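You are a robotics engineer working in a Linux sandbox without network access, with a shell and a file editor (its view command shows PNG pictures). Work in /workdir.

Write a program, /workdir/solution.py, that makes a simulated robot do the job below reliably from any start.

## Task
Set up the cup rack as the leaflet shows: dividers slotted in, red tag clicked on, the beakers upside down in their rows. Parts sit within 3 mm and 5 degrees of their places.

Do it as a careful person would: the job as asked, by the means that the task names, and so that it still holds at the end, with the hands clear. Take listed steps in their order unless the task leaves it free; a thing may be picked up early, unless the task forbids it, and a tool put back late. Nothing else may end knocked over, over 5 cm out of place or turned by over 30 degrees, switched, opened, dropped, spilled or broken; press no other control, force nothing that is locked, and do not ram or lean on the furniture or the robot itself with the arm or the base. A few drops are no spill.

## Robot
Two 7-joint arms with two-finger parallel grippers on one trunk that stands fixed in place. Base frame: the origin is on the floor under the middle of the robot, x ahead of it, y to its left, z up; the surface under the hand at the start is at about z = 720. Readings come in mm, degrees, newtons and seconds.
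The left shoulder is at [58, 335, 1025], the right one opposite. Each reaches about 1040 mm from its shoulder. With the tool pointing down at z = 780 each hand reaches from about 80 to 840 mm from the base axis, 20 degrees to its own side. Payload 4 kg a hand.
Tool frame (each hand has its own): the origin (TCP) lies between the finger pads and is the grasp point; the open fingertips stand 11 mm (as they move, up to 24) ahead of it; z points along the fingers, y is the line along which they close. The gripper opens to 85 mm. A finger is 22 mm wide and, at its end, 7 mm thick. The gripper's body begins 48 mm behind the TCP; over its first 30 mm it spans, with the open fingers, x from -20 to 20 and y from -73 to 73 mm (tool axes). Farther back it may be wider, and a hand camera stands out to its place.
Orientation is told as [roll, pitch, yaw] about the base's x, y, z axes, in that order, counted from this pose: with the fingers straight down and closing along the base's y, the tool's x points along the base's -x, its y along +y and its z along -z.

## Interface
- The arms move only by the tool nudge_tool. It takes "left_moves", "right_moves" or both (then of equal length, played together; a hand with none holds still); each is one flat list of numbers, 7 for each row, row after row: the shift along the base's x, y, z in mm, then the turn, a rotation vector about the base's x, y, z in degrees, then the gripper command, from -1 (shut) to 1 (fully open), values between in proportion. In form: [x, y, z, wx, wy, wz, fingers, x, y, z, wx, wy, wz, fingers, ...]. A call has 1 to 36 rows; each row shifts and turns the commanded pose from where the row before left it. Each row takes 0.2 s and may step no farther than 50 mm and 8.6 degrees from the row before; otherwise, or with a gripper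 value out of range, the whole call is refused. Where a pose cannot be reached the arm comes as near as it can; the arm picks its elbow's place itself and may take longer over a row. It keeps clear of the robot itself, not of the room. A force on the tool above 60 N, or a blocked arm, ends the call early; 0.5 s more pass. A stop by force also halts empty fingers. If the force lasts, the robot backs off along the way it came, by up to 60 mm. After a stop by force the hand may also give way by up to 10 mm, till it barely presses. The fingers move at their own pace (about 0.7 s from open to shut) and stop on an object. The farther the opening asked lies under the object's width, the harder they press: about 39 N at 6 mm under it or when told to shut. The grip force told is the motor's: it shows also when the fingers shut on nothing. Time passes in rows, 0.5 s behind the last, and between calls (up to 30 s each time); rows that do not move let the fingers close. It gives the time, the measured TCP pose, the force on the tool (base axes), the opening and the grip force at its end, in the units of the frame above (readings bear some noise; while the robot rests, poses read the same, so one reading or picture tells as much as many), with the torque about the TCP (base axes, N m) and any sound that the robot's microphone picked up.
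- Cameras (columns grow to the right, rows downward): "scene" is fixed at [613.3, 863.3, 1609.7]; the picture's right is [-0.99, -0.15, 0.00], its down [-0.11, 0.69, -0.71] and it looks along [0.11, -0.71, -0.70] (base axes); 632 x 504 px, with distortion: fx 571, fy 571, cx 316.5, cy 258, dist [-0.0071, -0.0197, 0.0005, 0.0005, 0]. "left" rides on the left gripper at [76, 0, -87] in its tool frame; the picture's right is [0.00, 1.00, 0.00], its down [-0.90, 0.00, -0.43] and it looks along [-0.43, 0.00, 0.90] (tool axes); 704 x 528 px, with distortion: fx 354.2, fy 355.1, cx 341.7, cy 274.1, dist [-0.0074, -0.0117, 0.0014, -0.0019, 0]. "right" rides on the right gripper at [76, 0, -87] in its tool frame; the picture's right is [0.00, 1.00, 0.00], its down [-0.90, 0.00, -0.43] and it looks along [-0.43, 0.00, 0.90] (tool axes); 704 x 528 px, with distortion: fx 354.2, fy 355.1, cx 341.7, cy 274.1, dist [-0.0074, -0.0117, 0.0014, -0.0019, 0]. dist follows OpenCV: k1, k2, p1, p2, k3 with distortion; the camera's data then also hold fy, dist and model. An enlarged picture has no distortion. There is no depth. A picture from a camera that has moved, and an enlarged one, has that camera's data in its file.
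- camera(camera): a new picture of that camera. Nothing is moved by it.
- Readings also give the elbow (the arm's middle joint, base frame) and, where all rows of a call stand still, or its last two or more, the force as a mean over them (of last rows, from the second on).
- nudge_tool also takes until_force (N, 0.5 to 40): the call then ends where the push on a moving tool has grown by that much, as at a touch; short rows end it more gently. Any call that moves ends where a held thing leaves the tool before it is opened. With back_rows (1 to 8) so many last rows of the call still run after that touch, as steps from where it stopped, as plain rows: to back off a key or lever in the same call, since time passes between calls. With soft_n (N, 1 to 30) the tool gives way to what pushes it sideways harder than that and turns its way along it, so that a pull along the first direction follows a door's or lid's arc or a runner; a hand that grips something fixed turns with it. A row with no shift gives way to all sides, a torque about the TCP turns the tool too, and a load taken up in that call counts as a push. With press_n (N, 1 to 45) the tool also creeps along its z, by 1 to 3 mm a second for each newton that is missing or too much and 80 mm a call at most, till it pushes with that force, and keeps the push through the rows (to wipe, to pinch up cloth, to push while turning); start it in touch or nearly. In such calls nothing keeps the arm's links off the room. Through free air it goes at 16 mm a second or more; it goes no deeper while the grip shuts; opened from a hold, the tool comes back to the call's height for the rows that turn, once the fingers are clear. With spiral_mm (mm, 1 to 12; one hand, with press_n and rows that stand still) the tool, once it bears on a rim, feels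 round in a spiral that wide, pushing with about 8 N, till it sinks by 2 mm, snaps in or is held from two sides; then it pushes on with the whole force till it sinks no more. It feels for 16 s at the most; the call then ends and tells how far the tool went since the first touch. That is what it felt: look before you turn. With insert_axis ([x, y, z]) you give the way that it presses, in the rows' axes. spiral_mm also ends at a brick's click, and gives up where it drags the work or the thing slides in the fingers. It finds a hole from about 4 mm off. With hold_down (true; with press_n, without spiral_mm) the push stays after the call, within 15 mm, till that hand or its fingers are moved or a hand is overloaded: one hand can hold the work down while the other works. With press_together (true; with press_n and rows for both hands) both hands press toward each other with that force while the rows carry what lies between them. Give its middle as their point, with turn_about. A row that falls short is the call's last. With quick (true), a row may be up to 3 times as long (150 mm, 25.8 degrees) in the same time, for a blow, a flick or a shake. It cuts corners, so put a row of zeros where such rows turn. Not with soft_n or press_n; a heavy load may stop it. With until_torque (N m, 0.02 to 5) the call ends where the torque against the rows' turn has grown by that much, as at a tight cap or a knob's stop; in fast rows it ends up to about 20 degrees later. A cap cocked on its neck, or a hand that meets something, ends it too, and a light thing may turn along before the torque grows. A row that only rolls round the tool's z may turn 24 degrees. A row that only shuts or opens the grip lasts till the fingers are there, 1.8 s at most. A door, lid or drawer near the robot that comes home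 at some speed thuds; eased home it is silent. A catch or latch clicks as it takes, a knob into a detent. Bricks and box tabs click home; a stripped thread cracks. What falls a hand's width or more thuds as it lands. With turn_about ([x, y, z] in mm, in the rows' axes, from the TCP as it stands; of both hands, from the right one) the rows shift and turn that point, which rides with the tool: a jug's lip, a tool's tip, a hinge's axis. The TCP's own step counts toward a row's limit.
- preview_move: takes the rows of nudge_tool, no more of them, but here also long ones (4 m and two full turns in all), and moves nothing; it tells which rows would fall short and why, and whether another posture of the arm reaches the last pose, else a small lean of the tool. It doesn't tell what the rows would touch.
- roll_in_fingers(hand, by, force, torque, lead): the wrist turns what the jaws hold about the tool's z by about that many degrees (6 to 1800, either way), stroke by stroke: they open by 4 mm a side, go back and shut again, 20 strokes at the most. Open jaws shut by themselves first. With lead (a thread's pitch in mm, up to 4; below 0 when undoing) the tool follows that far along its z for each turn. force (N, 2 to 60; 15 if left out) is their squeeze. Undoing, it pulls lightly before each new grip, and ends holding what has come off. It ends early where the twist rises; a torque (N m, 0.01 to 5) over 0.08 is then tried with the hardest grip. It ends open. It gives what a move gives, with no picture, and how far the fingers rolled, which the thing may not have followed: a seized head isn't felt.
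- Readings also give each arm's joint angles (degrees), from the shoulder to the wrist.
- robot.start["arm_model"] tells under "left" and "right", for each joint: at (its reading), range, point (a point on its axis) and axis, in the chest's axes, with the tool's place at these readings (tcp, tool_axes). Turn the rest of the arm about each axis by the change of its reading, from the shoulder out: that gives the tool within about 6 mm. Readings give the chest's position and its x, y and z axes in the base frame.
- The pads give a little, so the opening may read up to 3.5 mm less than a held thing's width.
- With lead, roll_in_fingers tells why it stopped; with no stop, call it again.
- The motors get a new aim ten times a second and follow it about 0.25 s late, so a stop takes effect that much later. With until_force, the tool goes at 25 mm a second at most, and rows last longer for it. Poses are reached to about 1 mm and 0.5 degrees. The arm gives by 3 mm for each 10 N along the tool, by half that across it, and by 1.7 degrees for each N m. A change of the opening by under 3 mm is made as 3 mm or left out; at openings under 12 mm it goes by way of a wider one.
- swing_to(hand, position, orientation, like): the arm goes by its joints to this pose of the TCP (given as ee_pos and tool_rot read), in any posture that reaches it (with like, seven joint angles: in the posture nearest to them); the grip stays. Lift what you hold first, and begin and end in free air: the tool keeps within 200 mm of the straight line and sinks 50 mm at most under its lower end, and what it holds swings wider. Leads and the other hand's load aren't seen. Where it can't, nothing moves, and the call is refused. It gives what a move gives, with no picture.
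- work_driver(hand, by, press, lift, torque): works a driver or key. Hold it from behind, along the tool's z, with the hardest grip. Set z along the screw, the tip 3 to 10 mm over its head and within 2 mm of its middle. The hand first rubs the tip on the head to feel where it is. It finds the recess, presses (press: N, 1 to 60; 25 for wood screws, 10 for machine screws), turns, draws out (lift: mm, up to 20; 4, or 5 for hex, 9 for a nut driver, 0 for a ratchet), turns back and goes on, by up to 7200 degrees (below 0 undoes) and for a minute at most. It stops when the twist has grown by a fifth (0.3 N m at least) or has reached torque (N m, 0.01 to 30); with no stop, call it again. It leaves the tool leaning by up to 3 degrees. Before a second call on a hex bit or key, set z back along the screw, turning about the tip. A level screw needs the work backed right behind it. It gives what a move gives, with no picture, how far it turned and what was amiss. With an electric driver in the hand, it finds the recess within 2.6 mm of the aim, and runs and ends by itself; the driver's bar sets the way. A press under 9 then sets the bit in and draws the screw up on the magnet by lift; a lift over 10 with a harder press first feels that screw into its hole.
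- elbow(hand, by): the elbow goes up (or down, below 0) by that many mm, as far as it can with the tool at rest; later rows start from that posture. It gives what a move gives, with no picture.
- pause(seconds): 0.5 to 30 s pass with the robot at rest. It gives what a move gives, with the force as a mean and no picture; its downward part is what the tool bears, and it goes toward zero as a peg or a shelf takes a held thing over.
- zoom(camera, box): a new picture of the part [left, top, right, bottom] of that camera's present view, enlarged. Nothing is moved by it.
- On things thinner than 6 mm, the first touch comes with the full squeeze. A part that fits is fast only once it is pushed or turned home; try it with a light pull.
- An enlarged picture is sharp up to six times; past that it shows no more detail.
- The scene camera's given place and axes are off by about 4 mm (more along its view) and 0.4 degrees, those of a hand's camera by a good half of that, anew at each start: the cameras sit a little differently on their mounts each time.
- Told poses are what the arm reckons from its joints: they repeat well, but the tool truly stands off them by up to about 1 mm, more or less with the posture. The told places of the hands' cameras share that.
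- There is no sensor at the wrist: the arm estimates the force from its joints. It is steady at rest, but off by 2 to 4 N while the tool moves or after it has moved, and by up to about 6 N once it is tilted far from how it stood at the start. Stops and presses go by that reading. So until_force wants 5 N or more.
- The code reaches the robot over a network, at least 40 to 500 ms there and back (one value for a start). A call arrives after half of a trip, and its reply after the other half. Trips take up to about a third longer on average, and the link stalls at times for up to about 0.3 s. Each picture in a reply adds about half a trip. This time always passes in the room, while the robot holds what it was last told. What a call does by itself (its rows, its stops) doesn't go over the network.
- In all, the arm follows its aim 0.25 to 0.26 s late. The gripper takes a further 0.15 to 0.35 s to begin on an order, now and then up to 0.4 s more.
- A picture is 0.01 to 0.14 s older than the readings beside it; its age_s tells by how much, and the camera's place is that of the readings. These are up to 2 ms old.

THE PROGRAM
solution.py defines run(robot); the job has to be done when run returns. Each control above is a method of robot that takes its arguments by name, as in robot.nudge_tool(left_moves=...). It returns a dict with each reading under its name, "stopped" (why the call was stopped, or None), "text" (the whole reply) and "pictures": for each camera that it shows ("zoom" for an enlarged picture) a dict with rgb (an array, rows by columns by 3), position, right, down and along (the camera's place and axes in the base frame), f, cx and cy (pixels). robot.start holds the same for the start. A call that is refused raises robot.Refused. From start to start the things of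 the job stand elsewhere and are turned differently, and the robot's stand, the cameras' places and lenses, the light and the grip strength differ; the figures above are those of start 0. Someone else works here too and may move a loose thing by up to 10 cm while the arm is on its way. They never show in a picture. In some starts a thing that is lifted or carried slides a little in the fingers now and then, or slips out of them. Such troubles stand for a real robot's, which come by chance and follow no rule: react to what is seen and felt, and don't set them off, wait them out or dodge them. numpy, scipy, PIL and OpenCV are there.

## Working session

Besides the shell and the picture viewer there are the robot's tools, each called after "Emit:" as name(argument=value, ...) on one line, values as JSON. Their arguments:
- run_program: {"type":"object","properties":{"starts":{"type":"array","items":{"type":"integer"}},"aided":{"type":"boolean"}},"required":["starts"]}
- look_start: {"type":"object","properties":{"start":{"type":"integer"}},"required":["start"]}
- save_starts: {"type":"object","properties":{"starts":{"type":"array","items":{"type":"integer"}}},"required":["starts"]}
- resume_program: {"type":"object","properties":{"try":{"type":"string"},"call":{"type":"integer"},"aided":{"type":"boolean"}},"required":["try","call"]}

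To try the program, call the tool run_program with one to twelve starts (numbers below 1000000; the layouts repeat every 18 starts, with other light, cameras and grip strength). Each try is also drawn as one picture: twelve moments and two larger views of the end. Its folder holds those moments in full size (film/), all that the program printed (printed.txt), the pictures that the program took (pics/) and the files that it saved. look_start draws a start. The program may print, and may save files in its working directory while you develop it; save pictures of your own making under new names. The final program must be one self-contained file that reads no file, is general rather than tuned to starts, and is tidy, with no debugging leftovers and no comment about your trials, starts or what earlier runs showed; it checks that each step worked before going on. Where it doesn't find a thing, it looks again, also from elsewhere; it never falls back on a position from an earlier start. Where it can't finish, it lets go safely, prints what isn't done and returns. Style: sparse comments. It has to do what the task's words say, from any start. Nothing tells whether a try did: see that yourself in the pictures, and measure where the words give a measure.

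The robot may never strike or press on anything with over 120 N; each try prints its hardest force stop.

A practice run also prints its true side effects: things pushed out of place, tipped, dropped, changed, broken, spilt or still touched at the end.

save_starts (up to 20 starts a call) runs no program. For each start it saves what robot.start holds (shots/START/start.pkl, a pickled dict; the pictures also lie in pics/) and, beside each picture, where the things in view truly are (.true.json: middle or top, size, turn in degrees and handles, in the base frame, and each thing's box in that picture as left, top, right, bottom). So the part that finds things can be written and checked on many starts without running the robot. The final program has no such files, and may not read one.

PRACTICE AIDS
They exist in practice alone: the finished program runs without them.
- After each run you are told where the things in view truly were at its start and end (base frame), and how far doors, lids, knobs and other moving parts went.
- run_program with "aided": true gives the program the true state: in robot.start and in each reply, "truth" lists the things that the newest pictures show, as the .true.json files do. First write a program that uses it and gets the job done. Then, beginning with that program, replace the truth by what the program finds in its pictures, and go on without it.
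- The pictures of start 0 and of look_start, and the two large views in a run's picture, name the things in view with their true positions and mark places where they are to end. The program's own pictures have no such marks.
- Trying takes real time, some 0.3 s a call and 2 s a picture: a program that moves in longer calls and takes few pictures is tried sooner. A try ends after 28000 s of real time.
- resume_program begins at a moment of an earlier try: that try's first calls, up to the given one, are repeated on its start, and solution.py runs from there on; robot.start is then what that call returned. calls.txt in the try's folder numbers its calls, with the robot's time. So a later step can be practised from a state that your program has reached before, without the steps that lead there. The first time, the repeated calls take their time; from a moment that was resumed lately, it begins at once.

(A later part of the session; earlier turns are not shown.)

```bash
cd /workdir && cat dev/src/i_job.py
```

```text
# ---------------------------------------------------------------- handling parts

# Expected errors along and about a part's own axes: as it is held, and as it sits in the rack.
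HELD = {**dict.fromkeys(DIVIDERS, (6, 0.7, 6, 0.2, 5, 0.3)), **dict.fromkeys(ROWS, (4, 4, 2, 0, 0, 0)), "tag": (1, 3, 3, 8, 0.5, 0.5)}
SEATED = {**dict.fromkeys(DIVIDERS, (0.2, 0.5, 4, 0.5, 2, 0.2)), **dict.fromkeys(ROWS, (4, 4, 0.5, 0, 0, 0)), "tag": (2, 2, 3, 2, 2, 2)}
DOWN = [0.0, 0.0, -1.0]


@dataclass(eq=False)
class Load:
    """A part in the fingers; unless it was a stray, with its former pose and the tool's poses from there."""
    arm: Arm
    part: Part
    hold: Hold
    origin: np.ndarray = None
    path: list = None

    @property
    def held(self):
        return self.arm.width > self.hold.width - min(4, 0.4 * self.hold.width)

    @property
    def pose(self):
        return self.arm.pose @ inverse(self.hold.pose)


class Hands(Survey):
    """Takes, carries and lets go of parts."""

    def __init__(self, robot):
        super().__init__(robot)
        self.load = None

    def grip(self, arm, part, hold):
        """Goes the last bit to the part and closes on it."""
        grasp = part.pose @ hold.pose @ frame(1.2 * part.stray * Z)
        self.reach(arm, [grasp], SLOW, until_force=8)
        self.move(arm, [grasp], opening=hold.squeeze)
        if not hold.width - min(6, 0.6 * hold.width) < arm.width < hold.width + 2.5 + 3 * part.stray:
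            raise Trouble("the fingers did not close on it")
        self.load = Load(arm, part, replace(hold, pose=inverse(part.pose) @ arm.pose, width=arm.width))
        arm.hanging = overhang(part, hold)

    def take(self, ways):
        """Picks a part up and brings it over its goal; gives that goal, or None if no way is open."""
        way = ways and self.approach(ways, ways[0].about[2].opening)
        if not way:
            return None
        world, arm, (part, goal, hold) = self.world, way.arm, way.about
        freedom = (4, 4, 2, 0, 0, 0) if part.kind in ROWS and not part.stray else STANDING
        pose, share = fit_part([self.view(arm)], part, freedom, (6, 4, 2), world.solids(part)[1:], level=True)
        log("take", part.kind, arm.side, f"cost {way.cost:.1f}", show(part.pose), "->", show(pose), f"share {share:.2f}", "hold", show(hold.pose), hold.width)  #DBG
        if share > 0.55:
            part.pose = pose
        elif not part.stray:
            raise Trouble("it is no longer where it was")
        grasp = part.pose @ hold.pose
        world.tried.append(grasp)
        self.reach(arm, [backed(grasp, 30)], opening=hold.opening)
        self.grip(arm, part, hold)
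        rise = 0 if almost_there(part, goal) else headroom(world, part, hold, way.poses[2:5])
        path = [raised(pose, rise) for pose in way.poses[2:5]]
        path[0] = frame((grasp - way.poses[1])[:3, 3] * [1, 1, 0]) @ path[0]
        world.loose.remove(part)
        self.hints[part.kind] = [part.place]
        if not part.stray:
            self.load.origin, self.load.path = part.pose, path
            if part.kind in DIVIDERS and not self.in_rack(part.place):
                world.clips += clip_solids(part.pose)
        log("  gripped at", self.clock)  #DBG
        self.reach(arm, [raised(grasp, min(50 if part.stray else 15, path[0][2, 3] - grasp[2, 3]))], SLOW, until_force=25)
        world.tried.pop()
        self.reach(arm, path, LADEN)
        return goal

    def take_anyhow(self, part, goals):
        """Takes a part with whatever hold there is; where there is none, draws it into the open."""
        goal = self.take(transfers(self.world, self.arms, part, goals, list(any_holds(part, self.world.solids(part)))))
        if goal is not None:
            return goal
        way = self.approach(drags(self.world, self.arms, part), 0)
        if way is None:
            raise Trouble("no arm can get at it")
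        arm, (_, touch, end) = way.arm, way.poses
        log("drag", show(touch), (end - touch)[:3, 3])  #DBG
        self.reach(arm, [raised(touch, 15)])
        self.move(arm, [raised(touch, -5)], SLOW, until_force=5)
        self.move(arm, [frame((end - touch)[:3, 3]) @ arm.aim], SLOW, press_n=7, insert_axis=DOWN)
        self.reach(arm, [raised(arm.aim, 40)], LADEN)
        self.hints[part.kind] = [part.place + (end - touch)[:3, 3]]
        raise Trouble("it had to be drawn into the open first")

    def hand_over(self, goals):
        """Passes the load to the other hand, which takes it as it has to be put in."""
        load, part = self.load, self.load.part
        giver, taker = load.arm, self.other(load.arm)
        self.rest(taker)
        pose, hold = meeting(self.world, giver, taker, part, load.hold, goals)
        log("hand over", show(pose), show(hold.pose))  #DBG
        for arm, tool in ((giver, pose @ load.hold.pose), (taker, pose @ hold.pose @ frame(-130 * Z))):
            way = plan(self.world, [Way(arm, [tool])], self.arms, firm=True, swings=False)
            if way is None:
                raise Trouble("the hands can't meet")
            self.enter(way, FULL_OPENING if arm is taker else None)
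        views = [self.view(giver), self.view(taker)]
        part.pose, share = fit_from_afar(lambda at: fit_part(views, replace(part, pose=at), part.freedom(5), (8, 5, 3)),
                                         load.pose, part.freedom(9), 0.7)
        log("  in the air", show(inverse(load.pose) @ part.pose), share)  #DBG
        if share < 0.35:
            raise Trouble("it is not in the fingers as it should be")
        part.pose, _ = fit_part(views[1:], part, (1.5, 1.5, 1.5, 0, 0, 0), (4, 3))
        self.reach(taker, [part.pose @ hold.pose @ frame(-45 * Z)], LADEN, hold.opening + 12, until_force=8)
        self.grip(taker, part, hold)
        self.move(giver, [giver.aim], opening=min(load.hold.opening + 10, FULL_OPENING))
        giver.hanging = 0.0
        self.reach(giver, [giver.aim @ frame(-60 * Z)], (10, 2))
        self.move(giver, [giver.aim @ frame(-60 * Z)])
        self.rest(giver)

    def carry(self, goals):
        """Brings the load over one of the goals; gives that goal, or None if its arm can't."""
        arm, part, hold = self.load.arm, self.load.part, self.load.hold
        cost_at = hold_costs(self.world, part)
        ways = [Way(arm, [raised(aloft(arm, part, goal, hold), 25), goal @ hold.pose], cost_at(arm, goal, hold), goal) for goal in goals]
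        way = self.approach([way for way in ways if way.cost < np.inf])
        return way and way.about

    def lower(self, target, by, force):
        """Lowers the held part towards a height over its target; gives the height at which it ends."""
        arm = self.load.arm
        self.move(arm, [raised(arm.aim, target[2, 3] + by - arm.aim[2, 3])], SLOW, until_force=force)
        if not self.load.held:
            raise Trouble("it left the fingers")
        return arm.pose[2, 3] - target[2, 3]

    def feel_in(self, target):
        """Feels for the slot under the part; gives the height at which it ends, infinite if it slid off to the side."""
        arm = self.load.arm
        self.move(arm, [arm.aim], press_n=12, spiral_mm=3, insert_axis=DOWN)
        miss = arm.pose[:3, 3] - target[:3, 3]
        return miss[2] if np.linalg.norm(miss[:2]) < 5 else np.inf

    def release(self):
        arm, opening = self.load.arm, self.load.hold.opening
        push = arm.pose[2, 3] - arm.aim[2, 3]
        if push > 3:
            self.move(arm, [raised(arm.aim, push - 1.5)], SLOW)
        self.move(arm, [arm.aim], opening=opening)
        self.load, arm.hanging = None, 0.0
        self.reach(arm, [backed(arm.aim, 30)], (10, 2))
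        self.reach(arm, [clear_of(arm, raised(arm.aim, 10), 0)])

    def set_down(self, goal):
        """Lets the held part go on the table or a tray."""
        arm, kind = self.load.arm, self.load.part.kind
        target = goal @ self.load.hold.pose
        self.reach(arm, [raised(target, arm.aim[2, 3] - target[2, 3]), raised(target, 25)], LADEN, until_force=10)
        if self.lower(target, -2, 7) > 8 and kind in DIVIDERS:
            self.feel_in(target)
        self.hints[kind] = [goal[:3, 3]]
        self.release()

    def put_back(self):
        """Returns the load the way it came; a stray, or what can't be returned, is set down where it is."""
        load, arm = self.load, self.load.arm
        path, load.path = load.path, None
        self.hints[load.part.kind] = [load.pose[:3, 3] * [1, 1, 0] + (TABLE + 15) * Z]
        if load.held and path:
            passed = np.argmin([np.dot(apart(arm.aim, pose), (1, 3)) for pose in path])
            self.reach(arm, [raised(arm.aim, max(0, path[passed][2, 3] - arm.aim[2, 3])), *path[passed::-1]], LADEN)
            return self.set_down(load.origin)
        if load.held:
            self.move(arm, [raised(arm.aim, TABLE - load.part.outskirts(load.pose)[:, 2].min())], SLOW, until_force=6)
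        self.release()

    def clear_hands(self):
        """Puts back what is still held, and lifts the open hands."""
        if self.load:
            self.put_back()
        for arm in self.arms:
            arm.hanging = 0.0
            if lifted(arm.aim)[2, 3] > arm.aim[2, 3] + 1:
                self.move(arm, [arm.aim], opening=min(max(arm.opening, arm.width + 10), FULL_OPENING))
                self.reach(arm, [backed(arm.aim, 20), clear_of(arm, backed(arm.aim, 25), 0)], LADEN)


# ---------------------------------------------------------------- the job

class Job(Hands):
    def refit_rack(self, view, screens=()):
        """The rack as this view shows it; its mesh may mislead the fit by one square."""
        world = self.world
        screens = [p.solid() for p in world.loose + world.seated()] + list(screens)
        pose, share = fit_from_afar(lambda at: fit_rack(view, at, screens), world.rack, (14, 14, 0, 0, 0, 0), 0.65)
        log("  rack", show(pose), f"share {share:.2f}")  #DBG
        return pose if share > 0.5 else None

    def side_view(self, arm, points, across):
        """Brings the other hand's camera to where it sees the points, roughly along `across`."""
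        other, target = self.other(arm), points.mean(0)
        screens = arm.solids() + self.world.solids()

        def drawback(eye):
            sight = unit(target - eye)
            return 10 * hidden(eye, points, screens, 2).mean() + 6 * (1 - abs(sight @ across)) + np.linalg.norm(target - eye) / 200

        ways = []
        for azimuth, slant, distance in itertools.product(range(0, 360, 15), (30, 45, 58, 70), (260, 350, 450, 600)):
            eye = target - distance * tool_pose(target, azimuth, slant)[:3, 2]
            poses = [aimed(eye, target, azimuth + turn) for turn in (-22, 0, 22)]
            poses = [p for p in poses if in_reach(other, [p]) and lifted(p)[2, 3] == p[2, 3]]
            ways += [Way(other, [p], cost) for cost in ([drawback(eye)] if poses else []) for p in poses]
        way = plan(self.world, ways, self.arms, firm=True, spare=np.vstack([arm.now, arm.now - 60 * Z]), swings=False)
        pixel = other.lens.project(local(other.pose, target))
        aiming = (abs(pixel / other.lens.size - [0.5, 0.35]) < 0.3).all()
        log("  side view", way and (way.poses[0][:3, 3], round(way.cost, 1)), "now", aiming, round(drawback(apply(other.pose, CAMERA)), 1))  #DBG
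        if way and not (aiming and drawback(apply(other.pose, CAMERA)) < way.cost):
            self.enter(way, FULL_OPENING)

    def rack_views(self, arm, part):
        """Views of a part near the rack, which is measured anew: the hand's own, and for flat parts the other's."""
        world, views = self.world, [self.view(arm)]
        rack = self.refit_rack(views[0], [part.solid()])
        if rack is None:
            raise Trouble("the rack is no longer where it was")
        world.rack = rack
        if part.kind not in ROWS:
            points = part.outskirts()
            view = self.view(self.other(arm), np.vstack([points + 25 * Z, points - 50 * Z]))
            seen = self.refit_rack(view, [part.solid()]) if view.shows(points).mean() > 0.25 else None
            if seen is not None:
                view.shift(rack @ inverse(seen))
                views.append(view)
        return views

    def sight_held(self):
        """Measures how the part sits in the fingers."""
        load, arm, part = self.load, self.load.arm, self.load.part
        part.pose, freedom = load.pose, np.array(HELD[part.kind])
        if part.kind not in ROWS:
            self.side_view(arm, part.outskirts(), arm.pose[:3, 1])
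        views = self.rack_views(arm, part)
        pose, share = fit_from_afar(lambda at: fit_part(views, replace(part, pose=at), freedom, (8, 5, 3, 1.5)), part.pose, 2 * freedom, 0.65)
        if part.kind not in ROWS and len(views) == 1:
            # One view tells little about the distance.
            sight = unit(part.place - views[0].eye)
            pose = frame((part.place - pose[:3, 3]) @ sight * sight) @ pose
        log("  held", show(inverse(part.pose) @ pose), f"share {share:.2f} views {len(views)}")  #DBG
        if share < 0.45 or not load.held:
            raise Trouble("it is not in the fingers as it should be")
        part.pose, load.hold.pose = pose, inverse(pose) @ arm.pose

    def press_home(self):
        """Pushes the tag harder and harder, giving way to the side, till it is heard to snap."""
        arm = self.load.arm
        start, idle = arm.aim, arm.force
        for _ in range(10):
            push = arm.force - idle
            reply = self.move(arm, [frame((*0.15 * push[:2], -3)) @ arm.aim], (1.5, 2))
            snapped = any(word in heard(reply) for word in ("snap", "click"))
            if snapped or reply["stopped"] or arm.force[2] - idle[2] > 50:
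                break
        self.move(arm, [placed_at(start, arm.pose[:3, 3])], SLOW)
        return snapped

    def insert(self, goal):
        """Lowers the held part into its seat; tells whether it went home."""
        arm, kind = self.load.arm, self.load.part.kind
        target = goal @ self.load.hold.pose
        height = arm.aim[2, 3] - target[2, 3]
        over = raised(target, min(height, 25 if kind == "tag" else 52))
        self.reach(arm, [raised(target, height), over], LADEN)
        if kind in ROWS:
            if height > 10 and self.lower(target, 6, 8) > 9:
                return False
            self.settle(arm, target)
            return self.lower(target, -3, 7) < 6
        self.settle(arm, over)
        height = self.lower(target, -2, 8)
        for _ in range(2):
            height = self.feel_in(target) if 8 < height < np.inf else height
        log("  height", height)  #DBG
        return height <= 8 and (self.press_home() if kind == "tag" else self.lower(target, -8, 18) < 7)

    def goals(self, seat):
        return [self.world.rack @ seat.pose @ turn for turn in alike(seat.kind)]

    def ways_to(self, seat, parts):
        goals = [(0.0, goal) for goal in self.goals(seat)]
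        return [way for part in parts for way in transfers(self.world, self.arms, part, goals, holds(seat.kind))]

    def effort(self, seat, tag):
        way = None if tag.stray else plan(self.world, self.ways_to(seat, [tag]), self.arms)
        return way.cost if way else np.inf

    def ready_tag(self, seat):
        """Finds the tag, and lays it otherwise if it can't well be brought onto the tongue as it lies."""
        world = self.world
        for tries_left in (3, 2, 1, 0):
            world.loose = [p for p in world.loose if p.kind != "tag"]
            tag = self.find("tag")
            if tag is None:
                raise Trouble("it was not found")
            effort = self.effort(seat, tag)
            log("effort", effort)  #DBG
            if effort < 10 or not tries_left:
                return
            world.loose.remove(tag)
            spots = [np.array([x, y, TABLE + 6]) for x, y, _ in apply(world.rack, grid((-90, -20, 25), [-150], [0]))]
            spots = [tag.place] * (not tag.stray) + [p for p in spots if clearance(p + 10 * Z, world.solids()[1:]) > 12]
            poses = [frame(spot, (heading(world.rack[:3, 0]) + turn) * Z) @ frame(turn=90 * X) for spot in spots for turn in range(0, 360, 30)]
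            efforts = [self.effort(seat, Part("tag", pose)) for pose in poses]
            world.loose.append(tag)
            log("efforts", np.reshape(efforts, (-1, 12)))  #DBG
            goals = [(efforts[k], poses[k] @ turn) for k in np.argsort(efforts)[:10] if efforts[k] < effort - 2 for turn in alike("tag")]
            if not goals:
                return
            self.set_down(self.take_anyhow(tag, goals))

    def fetch(self, seat):
        """Brings a part over the seat, one that is in the way first; gives the pose that it is to have there."""
        if seat.kind == "tag":
            self.ready_tag(seat)
        parts = self.loose([seat.kind])
        parts = [p for p in parts if p.stray or self.in_rack(p.place)][:1] or parts
        goal = self.take(self.ways_to(seat, parts))
        if goal is None and parts and seat.kind != "tag":
            parts[0].stray = True
            self.take_anyhow(parts[0], [(0.0, parts[0].pose)])
            for _ in range(3):
                self.hand_over(self.goals(seat))
                goal = self.carry(self.goals(seat))
                if goal is not None:
                    break
        if goal is None:
            raise Trouble("no arm can bring it there" if parts else "it was not found")
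        self.load.part.stray = False
        self.load.arm.hanging = overhang(self.load.part, self.load.hold)
        return goal

    def fill(self, seat):
        world = self.world
        inside = inverse(world.rack) @ self.fetch(seat)
        arm, part = self.load.arm, self.load.part
        for _ in range(3):
            over = arm.aim
            self.sight_held()
            if self.insert(world.rack @ inside):
                break
            self.reach(arm, [raised(arm.aim, over[2, 3] - arm.aim[2, 3])], (10, 2))
        else:
            raise Trouble("it does not go in")
        self.release()
        part.pose = world.rack @ inside
        self.hints[seat.kind] = [part.place]
        views = self.rack_views(arm, part)
        part.pose = world.rack @ inside
        pose, share = fit_part(views, part, SEATED[seat.kind], (6, 4, 2), [] if seat.kind in ROWS else world.solids())
        shift, turn = apart(part.pose, pose)
        log("seated", seat.name, show(inverse(world.rack @ seat.pose) @ pose), f"share {share:.2f}")  #DBG
        if share < 0.5:
            raise Trouble("it is not to be seen in its place")
        if seat.kind in ROWS and shift > 1.9:
            part.pose = pose
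            world.loose.append(part)
            return
        seat.filled = True

    def recover(self, seat):
        """Frees the hands and takes stock of the rack and of the parts that are due."""
        self.clear_hands()
        self.locate_rack(self.world.rack[:3, 3])
        if seat.kind == "tag":
            return
        kinds = ROWS if seat.kind in ROWS else DIVIDERS
        self.world.loose = [p for p in self.world.loose if not self.in_rack(p.place)]
        if kinds == ROWS:
            self.note(self.world.rack[:3, 3] + 60 * Z, kinds)
        self.note(self.stores[kinds], kinds)
        for kind in sorted(kinds, key=lambda k: k != seat.kind):
            while self.missing([kind]) > 0 and self.find(kind):
                pass

    def complete(self, seat):
        troubled = False
        for _ in range(8):
            try:
                if troubled:
                    self.recover(seat)
                self.fill(seat)
                troubled = False
            except Trouble as trouble:
                print(f"{seat.name}: {trouble}")
                log(f"TROUBLE {seat.name}: {trouble}")  #DBG
                troubled = True
            if seat.filled:
                return
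        raise Trouble(f"the {seat.name} could not be put in")
```

```bash
cd /workdir && for f in dev/x_all.py dev/x_dbg.py dev/build.py dev/lib.py dev/t_tag.py dev/rep.py dev/ed.py; do echo "### $f"; cat $f; done
```

```text
### dev/x_all.py

def audit(job):
    """true errors, in aided runs"""
    w = job.world
    view = job.look_down(w.rack[:3, 3] + 60 * Z)
    arm = min(job.arms, key=lambda a: np.linalg.norm(apply(a.pose, CAMERA) - view.eye))
    rack = job.refit_rack(view)
    truth = {}
    for x in (-70, 70):
        pts = apply(w.rack, grid((x - 50, x + 50), (-90, 90), [80]))
        px = view.project(pts)
        r = job.call("zoom", camera=arm.side, box=[int(v) for v in np.r_[np.maximum(px.min(0), 0), np.minimum(px.max(0), view.size - 1)]])
        t = r.get("truth") or []
        for k in (t.get("things", []) if isinstance(t, dict) else t): truth[tuple(k["centre"])] = k
    div = [np.array(c) for c, k in truth.items() if "divider" in k["name"]]
    if len(div) == 5:
        true = frame((*np.mean(div, 0)[:2], TABLE), heading(w.rack[:3, 0]) * Z)
        out = []
        for s in w.seats[6:]:
            p, share = fit_part([view], Part(s.kind, rack @ s.pose), SEATED[s.kind], (6, 4, 2))
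            mine = local(rack @ s.pose, p[:3, 3])[:2]
            c = min((local(true @ s.pose, c) for c, k in truth.items() if "beaker" in k["name"]), key=np.linalg.norm)
            out.append(f"{np.linalg.norm(c):.1f}")
            log("audit", s.name, "true", c, "mine", mine)
        log("TRUE", " ".join(out))

def run(robot):
    import traceback, sys
    try:
        job = begin(robot)
        for seat in job.world.seats:
            if not seat.filled:
                checkpoint(job)
                job.complete(seat)
        audit(job)
        for arm in job.arms:
            job.rest(arm)
    except Exception:
        traceback.print_exc(file=sys.stdout)
### dev/x_dbg.py

import pickle as _pk, copy as _cp
def _plain(o):
    if isinstance(o, (list, tuple)): return type(o)(map(_plain, o))
    if isinstance(o, dict): return {k: _plain(v) for k, v in o.items()}
    if isinstance(o, ConvexHull): return {'__hull': o.points}
    if type(o).__name__ in ('Part', 'Seat', 'Solid', 'World', 'Arm', 'View', 'Job'):
        return {'__c': type(o).__name__, 'd': {k: _plain(v) for k, v in o.__dict__.items() if k not in ('robot', 'rgb', 'layers')}}
    return o
def _rich(o):
    if isinstance(o, (list, tuple)): return type(o)(map(_rich, o))
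    if isinstance(o, dict):
        if '__hull' in o: return ConvexHull(o['__hull'])
        if '__c' in o:
            x = object.__new__(globals()[o['__c']]); x.__dict__.update(_rich(o['d'])); return x
        return {k: _rich(v) for k, v in o.items()}
    return o
def checkpoint(job):
    _pk.dump(_plain(job), open(f'state_{job.calls:03d}.pkl', 'wb')); log(f'CHECKPOINT {job.calls}')
_fit, _fits = fit, [0]
def fit(sight, pose, freedom, reaches, level=False):
    out, share = _fit(sight, pose, freedom, reaches, level)
    if _fits[0]: return out, share
    for view, edges in sight(out):
        if getattr(view, 'n', None) is None or not len(edges.points): continue
        if not hasattr(view, 'im'): view.im = np.ascontiguousarray(view.rgb[..., ::-1]).astype(np.uint8)
        for u, v in view.project(apply(out, edges.points)):
            cv2.circle(view.im, (int(u * 16), int(v * 16)), 9, (0, 255, 255) if edges.layer != 'log' else (0, 0, 255), -1, cv2.LINE_AA, 4)
        cv2.imwrite(f'fit_{view.n:03d}.jpg', view.im, [cv2.IMWRITE_JPEG_QUALITY, 92])
    return out, share
_afar = fit_from_afar
def fit_from_afar(fit_from, pose, spread, enough):
    _fits[0] += 1
    out = _afar(fit_from, pose, spread, enough)
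    _fits[0] -= 1
    fit_from(out[0])
    return out
def begin(robot):
    if globals().get('STATE'):
        import base64
        job = _rich(_pk.loads(base64.b64decode(STATE))); job.robot = robot
        for a in job.arms: a.read(robot.start)
        return job
    job = Job(robot)
    job.take_stock()
    return job
### dev/build.py
import glob,sys,re,base64
args=sys.argv[1:]
final='--final' in args
state=[a for a in args if a.endswith('.pkl')]
extra=[a for a in args if a.endswith('.py')]
s=''.join(open(f).read() for f in sorted(glob.glob('/workdir/dev/src/*.py'))+([] if final else ['/workdir/dev/x_dbg.py'])+extra)
if final: s=''.join(l for l in s.splitlines(True) if not l.rstrip().endswith('#DBG'))
if state: s+='\nSTATE = %r\n'%base64.b64encode(open(state[0],'rb').read())
compile(s,'solution.py','exec')
open('/workdir/solution.py','w').write(s)
print(len(s.splitlines()),'lines')
### dev/lib.py
import glob,json,pickle,sys,os,time
for f in sorted(glob.glob('/workdir/dev/src/*.py')): exec(compile(open(f).read(),f,'exec'))
sys.path.insert(0,'/workdir/dev')
from mont import mont
from base import load
def yaw(P): return round(float(heading(P[:3,0])),2)
def draw(view,items,im=None,s=1):
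    if im is None:
        im=np.ascontiguousarray(view.rgb[...,::-1]).astype(np.uint8)
        if s!=1: im=cv2.resize(im,None,fx=s,fy=s,interpolation=cv2.INTER_CUBIC)
    for pts,c in items:
        for u,v in (view.project(pts)+0.5)*s-0.5:
            if abs(u)<5000 and abs(v)<5000: cv2.circle(im,(int(u*16),int(v*16)),10,c,-1,cv2.LINE_AA,4)
    return im
def part_pts(view,p):
    e=ring_edges(p.kind) if p.kind in ROWS else outline(view,p.kind,p.pose)
    return apply(p.pose,e.points)
def offline(path, joints=None):
    d=pickle.load(open(path,'rb'))
    class R:
        start=d['start']
        class Refused(Exception): pass
    b=(globals().get('Job') or Survey)(R)
    w=b.world
    w.rack,w.tray=d['rack'],d['tray']; w.loose=[Part(k,p) for k,p in d['loose']]; w.room=ConvexHull(d['room'])
    for a,q in zip(b.arms,joints or d['joints']): setq(a,q)
    return b
def setq(a,q):
    a.joints=np.array(q,float); a.pose=a.aim=a.chain(a.joints[None])[0][0]
def why(b,ways):
    for arm in b.arms:
        own=[w for w in ways if w.arm is arm and in_reach(arm,w.poses)]
        if not own: continue
        tried,tr,reached=led(arm,own)
        o=b.other(arm)
        c,near,beads=track_costs(b.world,arm,tr,o.beads(o.joints))
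        for k,w in enumerate(tried):
            print(arm.side,w.poses[0][:3,3].round(),k%2,'reach',reached[k],'cost %.1f'%c[k],'near %.0f'%near[k],'slack %.0f'%arm.slack(tr[k]).min(),'room %.0f'%(-b.world.outside(beads[k])+15-BEAD_RADII).min(),'trunk %.0f'%(TRUNK[0].distance(beads[k])-BEAD_RADII).min(),'step %.0f'%abs(np.diff(tr[k],axis=0)).max(),tr[k,-1].round())
exec(open('/workdir/dev/x_dbg.py').read().split('def checkpoint')[0])
def state(run,i=-1):
    return _rich(pickle.load(open(sorted(glob.glob(f'/workdir/runs/{run}/state_*.pkl'))[i],'rb')))
def desc(w):
    e=lambda p: Rotation.from_matrix(p[:3,:3]@np.diag([1.,-1,-1])).as_euler('ZYX',degrees=True)[:2].round()
    return w and f"{w.arm.side[0]} c{w.cost:.1f} {e(w.poses[1])}->{e(w.poses[-1])} at {w.poses[-1][:3,3].round()}{' SWING' if w.posture is not None else ''}"
log=print
import re
def joints_at(job,run,call):
    for l in open(f'/workdir/runs/{run}/log.txt'):
        if l.startswith('  #') and 'q [' in l:
            if int(l[3:].split()[0])>call: break
            setq(job.arms['right' in l[:30]],[float(x) for x in re.search(r'q \[(.*?)\]',l).group(1).split()])
### dev/t_tag.py
exec(open('/workdir/dev/lib.py').read())
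RUN={0:'020_start18',1:'020_start19',2:'019_start2',3:'018_start3',4:'020_start22',5:'018_start5',6:'019_start6',7:'019_start7',8:'020_start8',9:'020_start9',10:'019_start10',11:'019_start11',12:'020_start12',13:'020_start13',14:'020_start14',15:'019_start15',16:'020_start16',17:'020_start17'}
TAG={0:(564,79,726,117),1:(540,-26,726,174),2:(600,208,732,-179),3:(558,42,726,-122),4:(600,323,732,-179),5:(568,60,726,9),6:(537,132,726,53),7:(522,-258,726,179),8:(543,108,726,-104),9:(615,81,732,128),10:(554,-23,726,77),11:(556,156,726,177),12:(625,277,732,144),13:(869,51,726,-92),14:(602,154,732,-83),15:(424,-364,726,85),16:(540,186,726,-38),17:(556,-47,726,105)}
def setup(k):
    n=len(glob.glob(f'/workdir/runs/{RUN[k]}/state_*.pkl'))
    j=state(RUN[k],min(5,n-1)); w=j.world
    for s in w.seats[:5]: s.filled=True
    w.loose=[p for p in w.loose if p.kind in ROWS]
    x,y,z,m=TAG[k]
    tag=Part('tag',frame((x,y,z),(m-90)*Z)@frame(turn=90*X))
    w.loose.append(tag); w.admit([tag.place])
    return j,tag
if __name__=='__main__':
  for k in map(int,sys.argv[1:]):
    j,tag=setup(k); world=w=j.world; seat=w.seats[5]; t=time.time()
    way=plan(w,j.ways_to(seat,[tag]),j.arms)
    print(k,'direct',desc(way),end=' | ')
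    effort=way.cost if way else np.inf
    if effort>=10:
        world.loose.remove(tag)
        spots = [tag.place] + [np.array([x, y, TABLE + 6]) for x, y, _ in apply(world.rack, grid((-90, -20, 25), [-150], [0]))]
        spots = [p for p in spots if clearance(p + 10 * Z, world.solids()[1:]) > 12 or p is spots[0]]
        poses = [frame(spot, (heading(world.rack[:3, 0]) + turn) * Z) @ frame(turn=90 * X) for spot in spots for turn in range(0, 360, 30)]
        efforts = [j.effort(seat, Part("tag", pose)) for pose in poses]
        world.loose.append(tag)
        goals = [(efforts[k], poses[k]) for k in np.argsort(efforts)[:10] if efforts[k] < effort - 2]
        print('best',np.sort(efforts)[:4], end=' ')
        if goals: print('relay',desc(plan(w,transfers(world,j.arms,tag,goals,any_way=True),j.arms)),end='')
    print(f' {time.time()-t:.0f}s',flush=True)
### dev/rep.py
import sys,glob,re
for d in sorted(sum([glob.glob(f'/workdir/runs/{a}*') for a in sys.argv[1:]],[])):
    L=open(d+'/log.txt').read().splitlines()
    print('==',d.split('/')[-1], [l for l in L if l.startswith('  #')][-1][:14])
    offs=[]; g=0
    for i,l in enumerate(L):
        if l.startswith('seated'):
            v=eval(re.search(r'\[.*?\]',l).group(0)); sh=float(l[-4:])
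            n=l.split(' [')[0][7:]
            offs.append(f"{n.split()[0][0]}{n.split()[1][0] if 'beaker' not in n else ''}{(v[0]**2+v[1]**2)**.5:.1f}"+(f"/z{v[2]:.1f}" if 'beaker' not in n else '')+(f"({sh})" if sh<0.8 else ''))
        if l.startswith('  gripped'): g=float(l.split()[-1])
        if 'left the tool' in l and l.startswith('  #'): print('    slip after',round(float(l.split()[1])-g,1),'s')
        if 'it sank and bears' in l: offs.append('SPIRAL'); continue
        if l.startswith(('TROUBLE','TRUE')) and 'left the tool' not in l or l.startswith('  #') and 'left the tool' in l or ('heard' in l and 'snap' not in l) or (l.startswith('  #') and 'stopped' in l and 'as much as was asked' not in l):
            print('   ',re.sub(r'q \[.*?\]','',l)[:200])
        if l.startswith('  held'):
            v=eval(re.search(r'\[.*?\]',l).group(0)); r=eval(re.findall(r'\[.*?\]',l)[1])
            if max(map(abs,v))>3.5 or max(map(abs,r))>3 or float(l[-4:])<0.75: print('   ',l)
    print('   ',' '.join(offs))
    p=open(d+'/printed.txt').read()
    if 'Traceback' in p: print('   ',p.strip().splitlines()[-3:])
### dev/ed.py
def sub(f,a,b,n=1):
    f='/workdir/dev/src/'+f
    s=open(f).read(); assert s.count(a)>=1,(f,a); open(f,'w').write(s.replace(a,b,n))
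```

```bash
cd /workdir && python3 dev/build.py dev/x_all.py
```

```text
2099 lines
```

Emit:
run_program(starts=[27,32], aided=true)

```text
start 27: the program ran to its end; ended at 271 s after 146 calls; force stops 0; side effects: rack basket is still touched; rack cross2 is still touched; picture: runs/021_start27/film.png
truly, at the start (base frame, mm): cup rack middle [682.0, -116.0, 747.0], turned -90.0 degrees; long divider middle [723.0, 253.0, 747.0], turned -178.0 degrees; long divider middle [725.0, 215.0, 747.0], turned -178.0 degrees; short divider middle [762.0, 176.0, 747.0], turned -178.0 degrees; short divider middle [764.0, 136.0, 747.0], turned -178.0 degrees; short divider middle [765.0, 96.0, 747.0], turned -178.0 degrees; espresso beaker middle [617.0, -406.0, 763.0], turned 0.0 degrees; espresso beaker middle [617.0, -332.0, 763.0], turned 0.0 degrees; espresso beaker middle [763.0, -480.0, 763.0], turned 0.0 degrees; espresso beaker middle [617.0, -480.0, 763.0], turned 0.0 degrees; espresso beaker middle [836.0, -406.0, 763.0], turned 0.0 degrees; espresso beaker middle [836.0, -332.0, 763.0], turned 0.0 degrees; espresso beaker middle [763.0, -406.0, 763.0], turned 0.0 degrees; espresso beaker middle [763.0, -332.0, 763.0], turned 0.0 degrees; espresso beaker middle [690.0, -406.0, 763.0], turned 0.0 degrees; espresso beaker middle [690.0, -332.0, 763.0], turned 0.0 degrees
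truly, at the end (base frame, mm): cup rack middle [681.0, -116.0, 747.0], turned -90.0 degrees; long divider middle [724.0, -115.0, 749.0], turned 90.0 degrees; long divider middle [655.0, -115.0, 749.0], turned 90.0 degrees; short divider middle [690.0, -46.0, 749.0], turned 180.0 degrees; short divider middle [689.0, -115.0, 749.0], turned 180.0 degrees; short divider middle [688.0, -184.0, 749.0], turned 180.0 degrees; espresso beaker middle [617.0, -406.0, 763.0], turned 0.0 degrees; espresso beaker middle [617.0, -332.0, 763.0], turned 0.0 degrees; espresso beaker middle [763.0, -480.0, 763.0], turned 0.0 degrees; espresso beaker middle [617.0, -480.0, 763.0], turned 0.0 degrees; espresso beaker middle [836.0, -406.0, 763.0], turned 0.0 degrees; espresso beaker middle [836.0, -332.0, 763.0], turned 0.0 degrees; espresso beaker middle [763.0, -406.0, 763.0], turned 0.0 degrees; espresso beaker middle [763.0, -332.0, 763.0], turned 0.0 degrees; espresso beaker middle [690.0, -406.0, 763.0], turned 0.0 degrees; espresso beaker middle [690.0, -332.0, 763.0], turned 0.0 degrees
red tag: the right hand did not arrive (out of reach)
Traceback (most recent call last):
  File "solution.py", line 2094, in run
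    job.complete(seat)
    ~~~~~~~~~~~~^^^^^^
  File "solution.py", line 2006, in complete
    self.fill(seat)
    ~~~~~~~~~^^^^^^
  File "solution.py", line 1959, in fill
    inside = inverse(world.rack) @ self.fetch(seat)
                                   ~~~~~~~~~~^^^^^^
  File "solution.py", line 1939, in fetch
    self.ready_tag(seat)
    ~~~~~~~~~~~~~~^^^^^^
  File "solution.py", line 1934, in ready_tag
    self.set_down(self.take_anyhow(tag, goals))
                  ~~~~~~~~~~~~~~~~^^^^^^^^^^^^
  File "solution.py", line 1697, in take_anyhow
    way = self.approach(drags(self.world, self.arms, part), 0)
                        ~~~~~^^^^^^^^^^^^^^^^^^^^^^^^^^^^^
  File "solution.py", line 1598, in drags
    for shift in far * ring(8) @ frame(turn=heading(part.pose[:3, part.kind in ROWS and 2]) * Z)[:3, :3].T:
                                            ~~~~~~~~~~~~~~~~~~~~~~~~~~~~~~~~~~~~~~~~~~~~~~~~^~~
ValueError: operands could not be broadcast together with shapes (0,4) (3,)

start 32: the program ran to its end; ended at 227 s after 135 calls; force stops 0; side effects: none; picture: runs/021_start32/film.png
truly, at the start (base frame, mm): cup rack middle [713.0, -55.0, 747.0], turned -91.0 degrees; long divider middle [727.0, 306.0, 747.0], turned 180.0 degrees; long divider middle [727.0, 268.0, 747.0], turned 180.0 degrees; short divider middle [763.0, 228.0, 747.0], turned 180.0 degrees; short divider middle [763.0, 188.0, 747.0], turned 180.0 degrees; short divider middle [763.0, 148.0, 747.0], turned 180.0 degrees; espresso beaker middle [617.0, -356.0, 763.0], turned 0.0 degrees; espresso beaker middle [617.0, -282.0, 763.0], turned 0.0 degrees; espresso beaker middle [763.0, -430.0, 763.0], turned 0.0 degrees; espresso beaker middle [617.0,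 -430.0, 763.0], turned 0.0 degrees; espresso beaker middle [836.0, -356.0, 763.0], turned 0.0 degrees; espresso beaker middle [836.0, -282.0, 763.0], turned 0.0 degrees; espresso beaker middle [763.0, -356.0, 763.0], turned 0.0 degrees; espresso beaker middle [763.0, -282.0, 763.0], turned 0.0 degrees; espresso beaker middle [690.0, -356.0, 763.0], turned 0.0 degrees; espresso beaker middle [690.0, -282.0, 763.0], turned 0.0 degrees
truly, at the end (base frame, mm): cup rack middle [713.0, -55.0, 747.0], turned -91.0 degrees; long divider middle [756.0, -56.0, 749.0], turned 89.0 degrees; long divider middle [687.0, -55.0, 749.0], turned 89.0 degrees; short divider middle [722.0, 13.0, 749.0], turned 179.0 degrees; short divider middle [720.0, -56.0, 749.0], turned 179.0 degrees; short divider middle [721.0, -125.0, 749.0], turned 179.0 degrees; espresso beaker middle [617.0, -356.0, 763.0], turned 0.0 degrees; espresso beaker middle [617.0, -282.0, 763.0], turned 0.0 degrees; espresso beaker middle [617.0, -430.0, 763.0], turned 0.0 degrees; espresso beaker middle [836.0, -356.0, 763.0], turned 0.0 degrees; espresso beaker middle [836.0, -282.0, 763.0], turned 0.0 degrees; espresso beaker middle [763.0, -282.0, 763.0], turned 0.0 degrees; espresso beaker middle [690.0, -356.0, 763.0], turned 0.0 degrees; espresso beaker middle [690.0, -282.0, 763.0], turned 0.0 degrees; espresso beaker middle [690.0, -430.0, 763.0], turned 0.0 degrees; espresso beaker middle [836.0, -430.0, 763.0], turned 0.0 degrees
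Traceback (most recent call last):
  File "solution.py", line 2094, in run
    job.complete(seat)
    ~~~~~~~~~~~~^^^^^^
  File "solution.py", line 2006, in complete
    self.fill(seat)
    ~~~~~~~~~^^^^^^
  File "solution.py", line 1959, in fill
    inside = inverse(world.rack) @ self.fetch(seat)
                                   ~~~~~~~~~~^^^^^^
  File "solution.py", line 1939, in fetch
    self.ready_tag(seat)
    ~~~~~~~~~~~~~~^^^^^^
  File "solution.py", line 1934, in ready_tag
    self.set_down(self.take_anyhow(tag, goals))
                  ~~~~~~~~~~~~~~~~^^^^^^^^^^^^
  File "solution.py", line 1697, in take_anyhow
    way = self.approach(drags(self.world, self.arms, part), 0)
                        ~~~~~^^^^^^^^^^^^^^^^^^^^^^^^^^^^^
  File "solution.py", line 1598, in drags
    for shift in far * ring(8) @ frame(turn=heading(part.pose[:3, part.kind in ROWS and 2]) * Z)[:3, :3].T:
                                            ~~~~~~~~~~~~~~~~~~~~~~~~~~~~~~~~~~~~~~~~~~~~~~~~^~~
ValueError: operands could not be broadcast together with shapes (0,4) (3,)
```

```bash
cd /workdir && grep -v '^  #' runs/021_start27/log.txt | cut -c1-220 | head -20; echo ...; sed -n '/seated left short/,$p' runs/021_start27/log.txt | cut -c1-230
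```

```text
  camera error left [-0.8 -2.8  0.1] [-0.8 -2.8  0.1]
  camera error right [-2.2 -1.1  0.9] [-2.2 -1.1  0.9]
  tray [728.3, -407.87, 720.0] ypr [0.05, 0.0, 0.0] [728.41, -407.85, 719.88] ypr [-0.0, -0.0, 0.0] 1.0
noted [('brown', 691, -482, 762), ('brown', 692, -334, 766), ('brown', 692, -407, 764), ('brown', 838, -482, 763), ('green', 765, -408, 763), ('green', 765, -334, 763), ('green', 837, -407, 764), ('green', 837, -334, 764
  divider shares [np.float64(0.75), np.float64(0.97), np.float64(0.95), np.float64(1.0), np.float64(0.98)]
  tray [725.21, 175.17, 720.0] ypr [2.21, 0.0, 0.0] [724.39, 172.25, 718.94] ypr [2.18, -0.0, 0.0] 0.9101796407185628
noted [('long', 723, 216, 747), ('long', 721, 254, 747), ('short', 764, 97, 747), ('short', 761, 177, 747), ('short', 762, 137, 747)]
rack [691.61, -116.82, 719.34] ypr [-89.86, -0.19, 0.37]
CHECKPOINT 8
take long left cost 5.9 [721.28, 254.44, 746.86] ypr [2.14, -0.0, 0.0] -> [720.93, 253.55, 746.85] ypr [2.23, -0.0, 0.0] share 1.00 hold [-14.05, 0.0, 27.07] ypr [0.0, -35.0, 180.0] 3
  gripped at 26.6
  side view (array([564. , -77.8, 877.1]), np.float64(4.8)) now False 10.1
  rack [689.66, -114.75, 719.36] ypr [-89.73, -0.02, 0.11] share 0.89
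  rack [689.64, -117.36, 719.9] ypr [-90.2, -0.51, -0.0] share 0.65
  held [1.39, -0.13, -0.3] ypr [0.07, -0.11, 0.07] share 0.99 views 2
  height 0.2104475399464718
  rack [690.26, -114.96, 720.71] ypr [-89.77, -0.04, 0.15] share 0.89
  rack [689.06, -117.74, 720.42] ypr [-89.79, -0.13, -0.1] share 0.74
seated back long divider [0.04, 0.4, 0.51] ypr [-0.09, 0.11, 0.52] share 0.74
CHECKPOINT 29
...
seated left short divider [0.21, -0.35, 1.18] ypr [0.23, -0.07, 0.48] share 0.79
CHECKPOINT 112
  #113 197.3 move left 6 rows to [633.6  57.  855.9] off [ 0.2 -0.6 -1. ] 0.31 w 85.2 F [0.1 0.9 1.1] q [24. 43. -2. 84.  2. 36. -2.]   
  study tag [615.66, 81.87, 742.07] ypr [-36.21, -72.23, 126.68] vote 0.92 eye [673.8  40.9 960.3]
  #115 201.0 move left 8 rows to [574.5 199.1 801.5] off [-0.2 -0.5 -0.5] 0.26 w 85.2 F [ 0.6 -0.7  0.3] q [  6.  38.  -6. 111. -17.  11. -12.]   
  study tag [613.02, 83.3, 732.57] ypr [-140.42, 2.21, -97.38] vote 0.79 eye [612.8 243.1 898.8]
     [613.66, 83.72, 732.5] ypr [-141.15, -0.4, -90.43] [(np.float64(1.0), np.float64(3.7)), (np.float64(1.0), np.float64(-2.5)), (np.float64(1.0), np.float64(-2.8)), (np.float64(1.0), np.float64(-3.1))]
found tag [613.66, 83.72, 730.94] ypr [38.84, 0.0, 90.0]  mouth 128.84488922637328
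effort inf
efforts [[inf inf inf inf inf inf inf inf 5.  inf inf inf]
 [6.1 5.9 5.9 inf inf inf inf inf inf inf 4.6 5. ]
 [7.2 7.2 7.7 inf inf inf inf inf inf inf 5.6 6.2]
 [7.2 8.1 inf inf inf inf inf inf inf inf 6.4 7. ]]
  #117 217.1 move left 11 rows to [628.3  95.5 847.3] off [ 0.6 -1.1 -1.5] 0.44 w 43.2 F [0.2 0.5 0.2] q [ 19.  58.   8.  50. -18.  81. -49.]   
take tag left cost 11.4 [613.66, 83.72, 730.94] ypr [38.84, 0.0, 90.0] -> [612.36, 82.6, 731.26] ypr [37.91, 0.0, 90.0] share 0.98 hold [18.8, 23.62, 0.0] ypr [-15.0, 0.0, 90.0] 30.0
  #119 218.4 move left 2 rows to [627.2  94.1 784.9] off [ 0.5 -0.6 -1.2] 0.43 w 43.2 F [-1.4 -0.7  0.2] q [ 19.  63.   7.  53. -19.  75. -47.]   
  #120 220.9 move left 6 rows to [627.2  94.1 754.9] off [ 0.5 -1.  -0.1] 0.15 w 43.2 F [0.2 0.4 0. ] q [ 19.  65.   7.  53. -19.  72. -46.] {'until_force': 8}  
  #121 222.4 move left 1 rows to [627.2  94.1 754.9] off [ 0.5 -1.1  0. ] 0.15 w 30.0 F [ 0.3  0.3 -0.1] q [ 19.  65.   7.  53. -19.  72. -46.]   
  gripped at 222.4
  #122 223.6 move left 3 rows to [627.2  94.1 769.9] off [ 0.1 -0.3  0.3] 0.11 w 30.0 F [ 0.3  0.5 -0.1] q [ 19.  64.   7.  53. -19.  73. -46.] {'until_force': 25}  
  #123 231.4 move left 36 rows to [522.4 -34.8 847.3] off [ 0.3 -1.3  0.3] 0.20 w 30.0 F [ 0.6  1.2 -0.8] q [ 37.  47. -17.  77.  32.  58.  84.]   
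  #124 235.2 move left 4 rows to [522.  -33.6 774.6] off [ 0.7 -1.5 -0.3] 0.18 w 30.0 F [-0.6  0.1  0.9] q [ 38.  53. -15.  80.  35.  50.  80.] {'until_force': 10}  
  #125 237.0 move left 6 rows to [522.  -33.6 747.6] off [ 0.8 -1.8  1.1] 0.27 w 30.0 F [-0.4  0.5  1.9] q [ 38.  56. -14.  80.  36.  47.  79.] {'until_force': 7}  
  #126 238.2 move left 1 rows to [522.  -33.6 747.6] off [ 1.  -0.7 -0.8] 0.27 w 43.2 F [-0.6  0.8  0.3] q [ 38.  56. -14.  80.  37.  47.  78.]   
  #127 239.6 move left 3 rows to [522.  -33.6 777.6] off [ 0.9 -0.5 -0.1] 0.26 w 43.2 F [ 1.1  0.4 -1.3] q [ 38.  53. -15.  80.  36.  50.  80.]   
  #128 240.8 move left 2 rows to [522.  -33.6 847.3] off [ 1.  -0.7 -0.2] 0.26 w 43.2 F [-0.6  1.2 -0.1] q [ 36.  47. -17.  77.  33.  58.  84.]   
  #129 245.2 move left 16 rows to [543.5  46.8 842.6] off [-0.  -0.6 -1. ] 0.10 w 84.8 F [ 1.9 -1.2  0. ] q [ 25.  35.  -4. 108.  -6.  13.  14.]   
  study tag [536.31, -23.57, 735.52] ypr [165.36, -0.41, 11.23] vote 0.88 eye [569.7  29.9 951.9]
  #131 248.7 move right 7 rows to [ 570.4 -154.4  787.3] off [ 4.5 -2.7  4.4] 0.96 w 86.4 F [ 4.5 -0.3  8.3] q [-11.  48. -20. 102. -36.  26.  68.]   
TROUBLE red tag: the right hand did not arrive (out of reach)
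  #132 249.5 move left 1 rows to [543.5  46.8 842.6] off [ 0.4 -0.6 -0.7] 0.22 w 84.8 F [ 1.7 -0.5  0.4] q [ 25.  35.  -4. 107.  -6.  13.  14.]   
  #133 250.5 move left 2 rows to [543.5  46.8 867.6] off [ 0.8 -0.8 -0.7] 0.22 w 84.8 F [ 1.7 -0.2  0.3] q [ 26.  32.  -4. 106.  -6.  17.  14.]   
  #134 251.4 move right 1 rows to [ 570.4 -154.4  787.3] off [ 4.5 -2.7  4.1] 1.13 w 86.4 F [ 4.3 -0.3  7.5] q [-11.  48. -20. 102. -36.  26.  68.]   
  #135 253.5 move right 4 rows to [ 573.4 -162.   863.7] off [ 1.8 -0.6 -0.4] 0.29 w 85.2 F [ 1.2  1.1 -0.8] q [ -9.  39. -16.  99. -34.  37.  62.]   
  #136 255.8 move right 8 rows to [ 640.  -132.2  986.5] off [ 0.7 -1.5 -0.2] 0.33 w 85.2 F [-0.1  0.7  0.2] q [25. 34. 12. 73. -9. 59.  7.]   
rack [691.02, -117.13, 719.86] ypr [-89.88, -0.1, 0.19]
  #138 258.2 move left 1 rows to [547.   42.1 851.6] off [ 0.5 -0.8 -1.3] 0.24 w 84.8 F [ 1.9 -0.2  0.6] q [ 26.  34.  -4. 106.  -6.  15.  14.]   
  study tag [536.57, -23.69, 735.67] ypr [159.43, -1.94, 11.03] vote 0.87 eye [573.3  24.7 960.1]
  #140 262.4 move right 10 rows to [ 570.9 -154.9  787.8] off [ 4.5 -2.9  3.6] 0.89 w 86.4 F [ 3.3 -0.9  5.6] q [-11.  48. -20. 102. -37.  26.  69.]   
  #141 263.4 move right 2 rows to [ 570.9 -154.9  787.8] off [ 4.3 -2.3  3.1] 1.35 w 86.4 F [ 6.4 -3.2 10.5] q [-10.  47. -20. 102. -37.  25.  69.]   
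  study tag [538.35, -26.51, 734.86] ypr [-1.96, -82.24, -96.29] vote 0.64 eye [ 615.7 -163.1  895.9]
     [536.12, -25.65, 728.34] ypr [-30.97, -75.91, -76.99] [(np.float64(0.45), np.float64(0.0)), (np.float64(0.43), np.float64(-0.7)), (np.float64(0.45), np.float64(-0.8)), (np.float64(0.47), np.float64(-1.7))]
  #143 267.3 move left 7 rows to [418.5 -59.8 816.8] off [ 0.7 -0.5 -0.4] 0.10 w 84.8 F [ 1.8 -0.8  0.7] q [ 64.  36.  17. 114.  -7.   7.  -9.]   
  study tag [536.4, -27.12, 734.28] ypr [-22.23, 0.51, -0.23] vote 0.64 eye [442.3 -79.5 926.2]
     [535.62, -25.68, 728.49] ypr [163.56, 0.44, -174.68] [(np.float64(0.46), np.float64(-1.2)), (np.float64(0.45), np.float64(-2.3)), (np.float64(0.46), np.float64(-2.8)), (np.float64(0.47), np.float64(-3.4))]
  #145 271.2 move left 6 rows to [531.6 -51.4 842.3] off [ 0.7  0.1 -1.6] 0.22 w 84.8 F [ 0.7 -0.5  1.5] q [ 44.  40.   8.  92. -10.  28.   6.]   
  study tag [536.72, -26.85, 734.28] ypr [-19.37, -0.05, -0.14] vote 0.70 eye [565.8 -74.2 947.2]
     [536.17, -25.78, 728.59] ypr [166.7, 5.6, -176.61] [(np.float64(0.5), np.float64(-1.6)), (np.float64(0.52), np.float64(-2.5)), (np.float64(0.53), np.float64(-3.0)), (np.float64(0.57), np.float64(-3.2))]
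found tag [536.17, -25.78, 736.58] ypr [-13.3, -5.6, 176.61] stray mouth 135.42871326040827
effort inf
efforts [[7.6 8.2 8.1 inf inf inf inf inf inf inf 6.5 6.5]
 [8.8 9.4 8.8 inf inf inf inf inf inf inf 7.2 7.5]
 [9.1 9.5 inf inf inf inf inf inf inf inf 7.9 8.1]]
```

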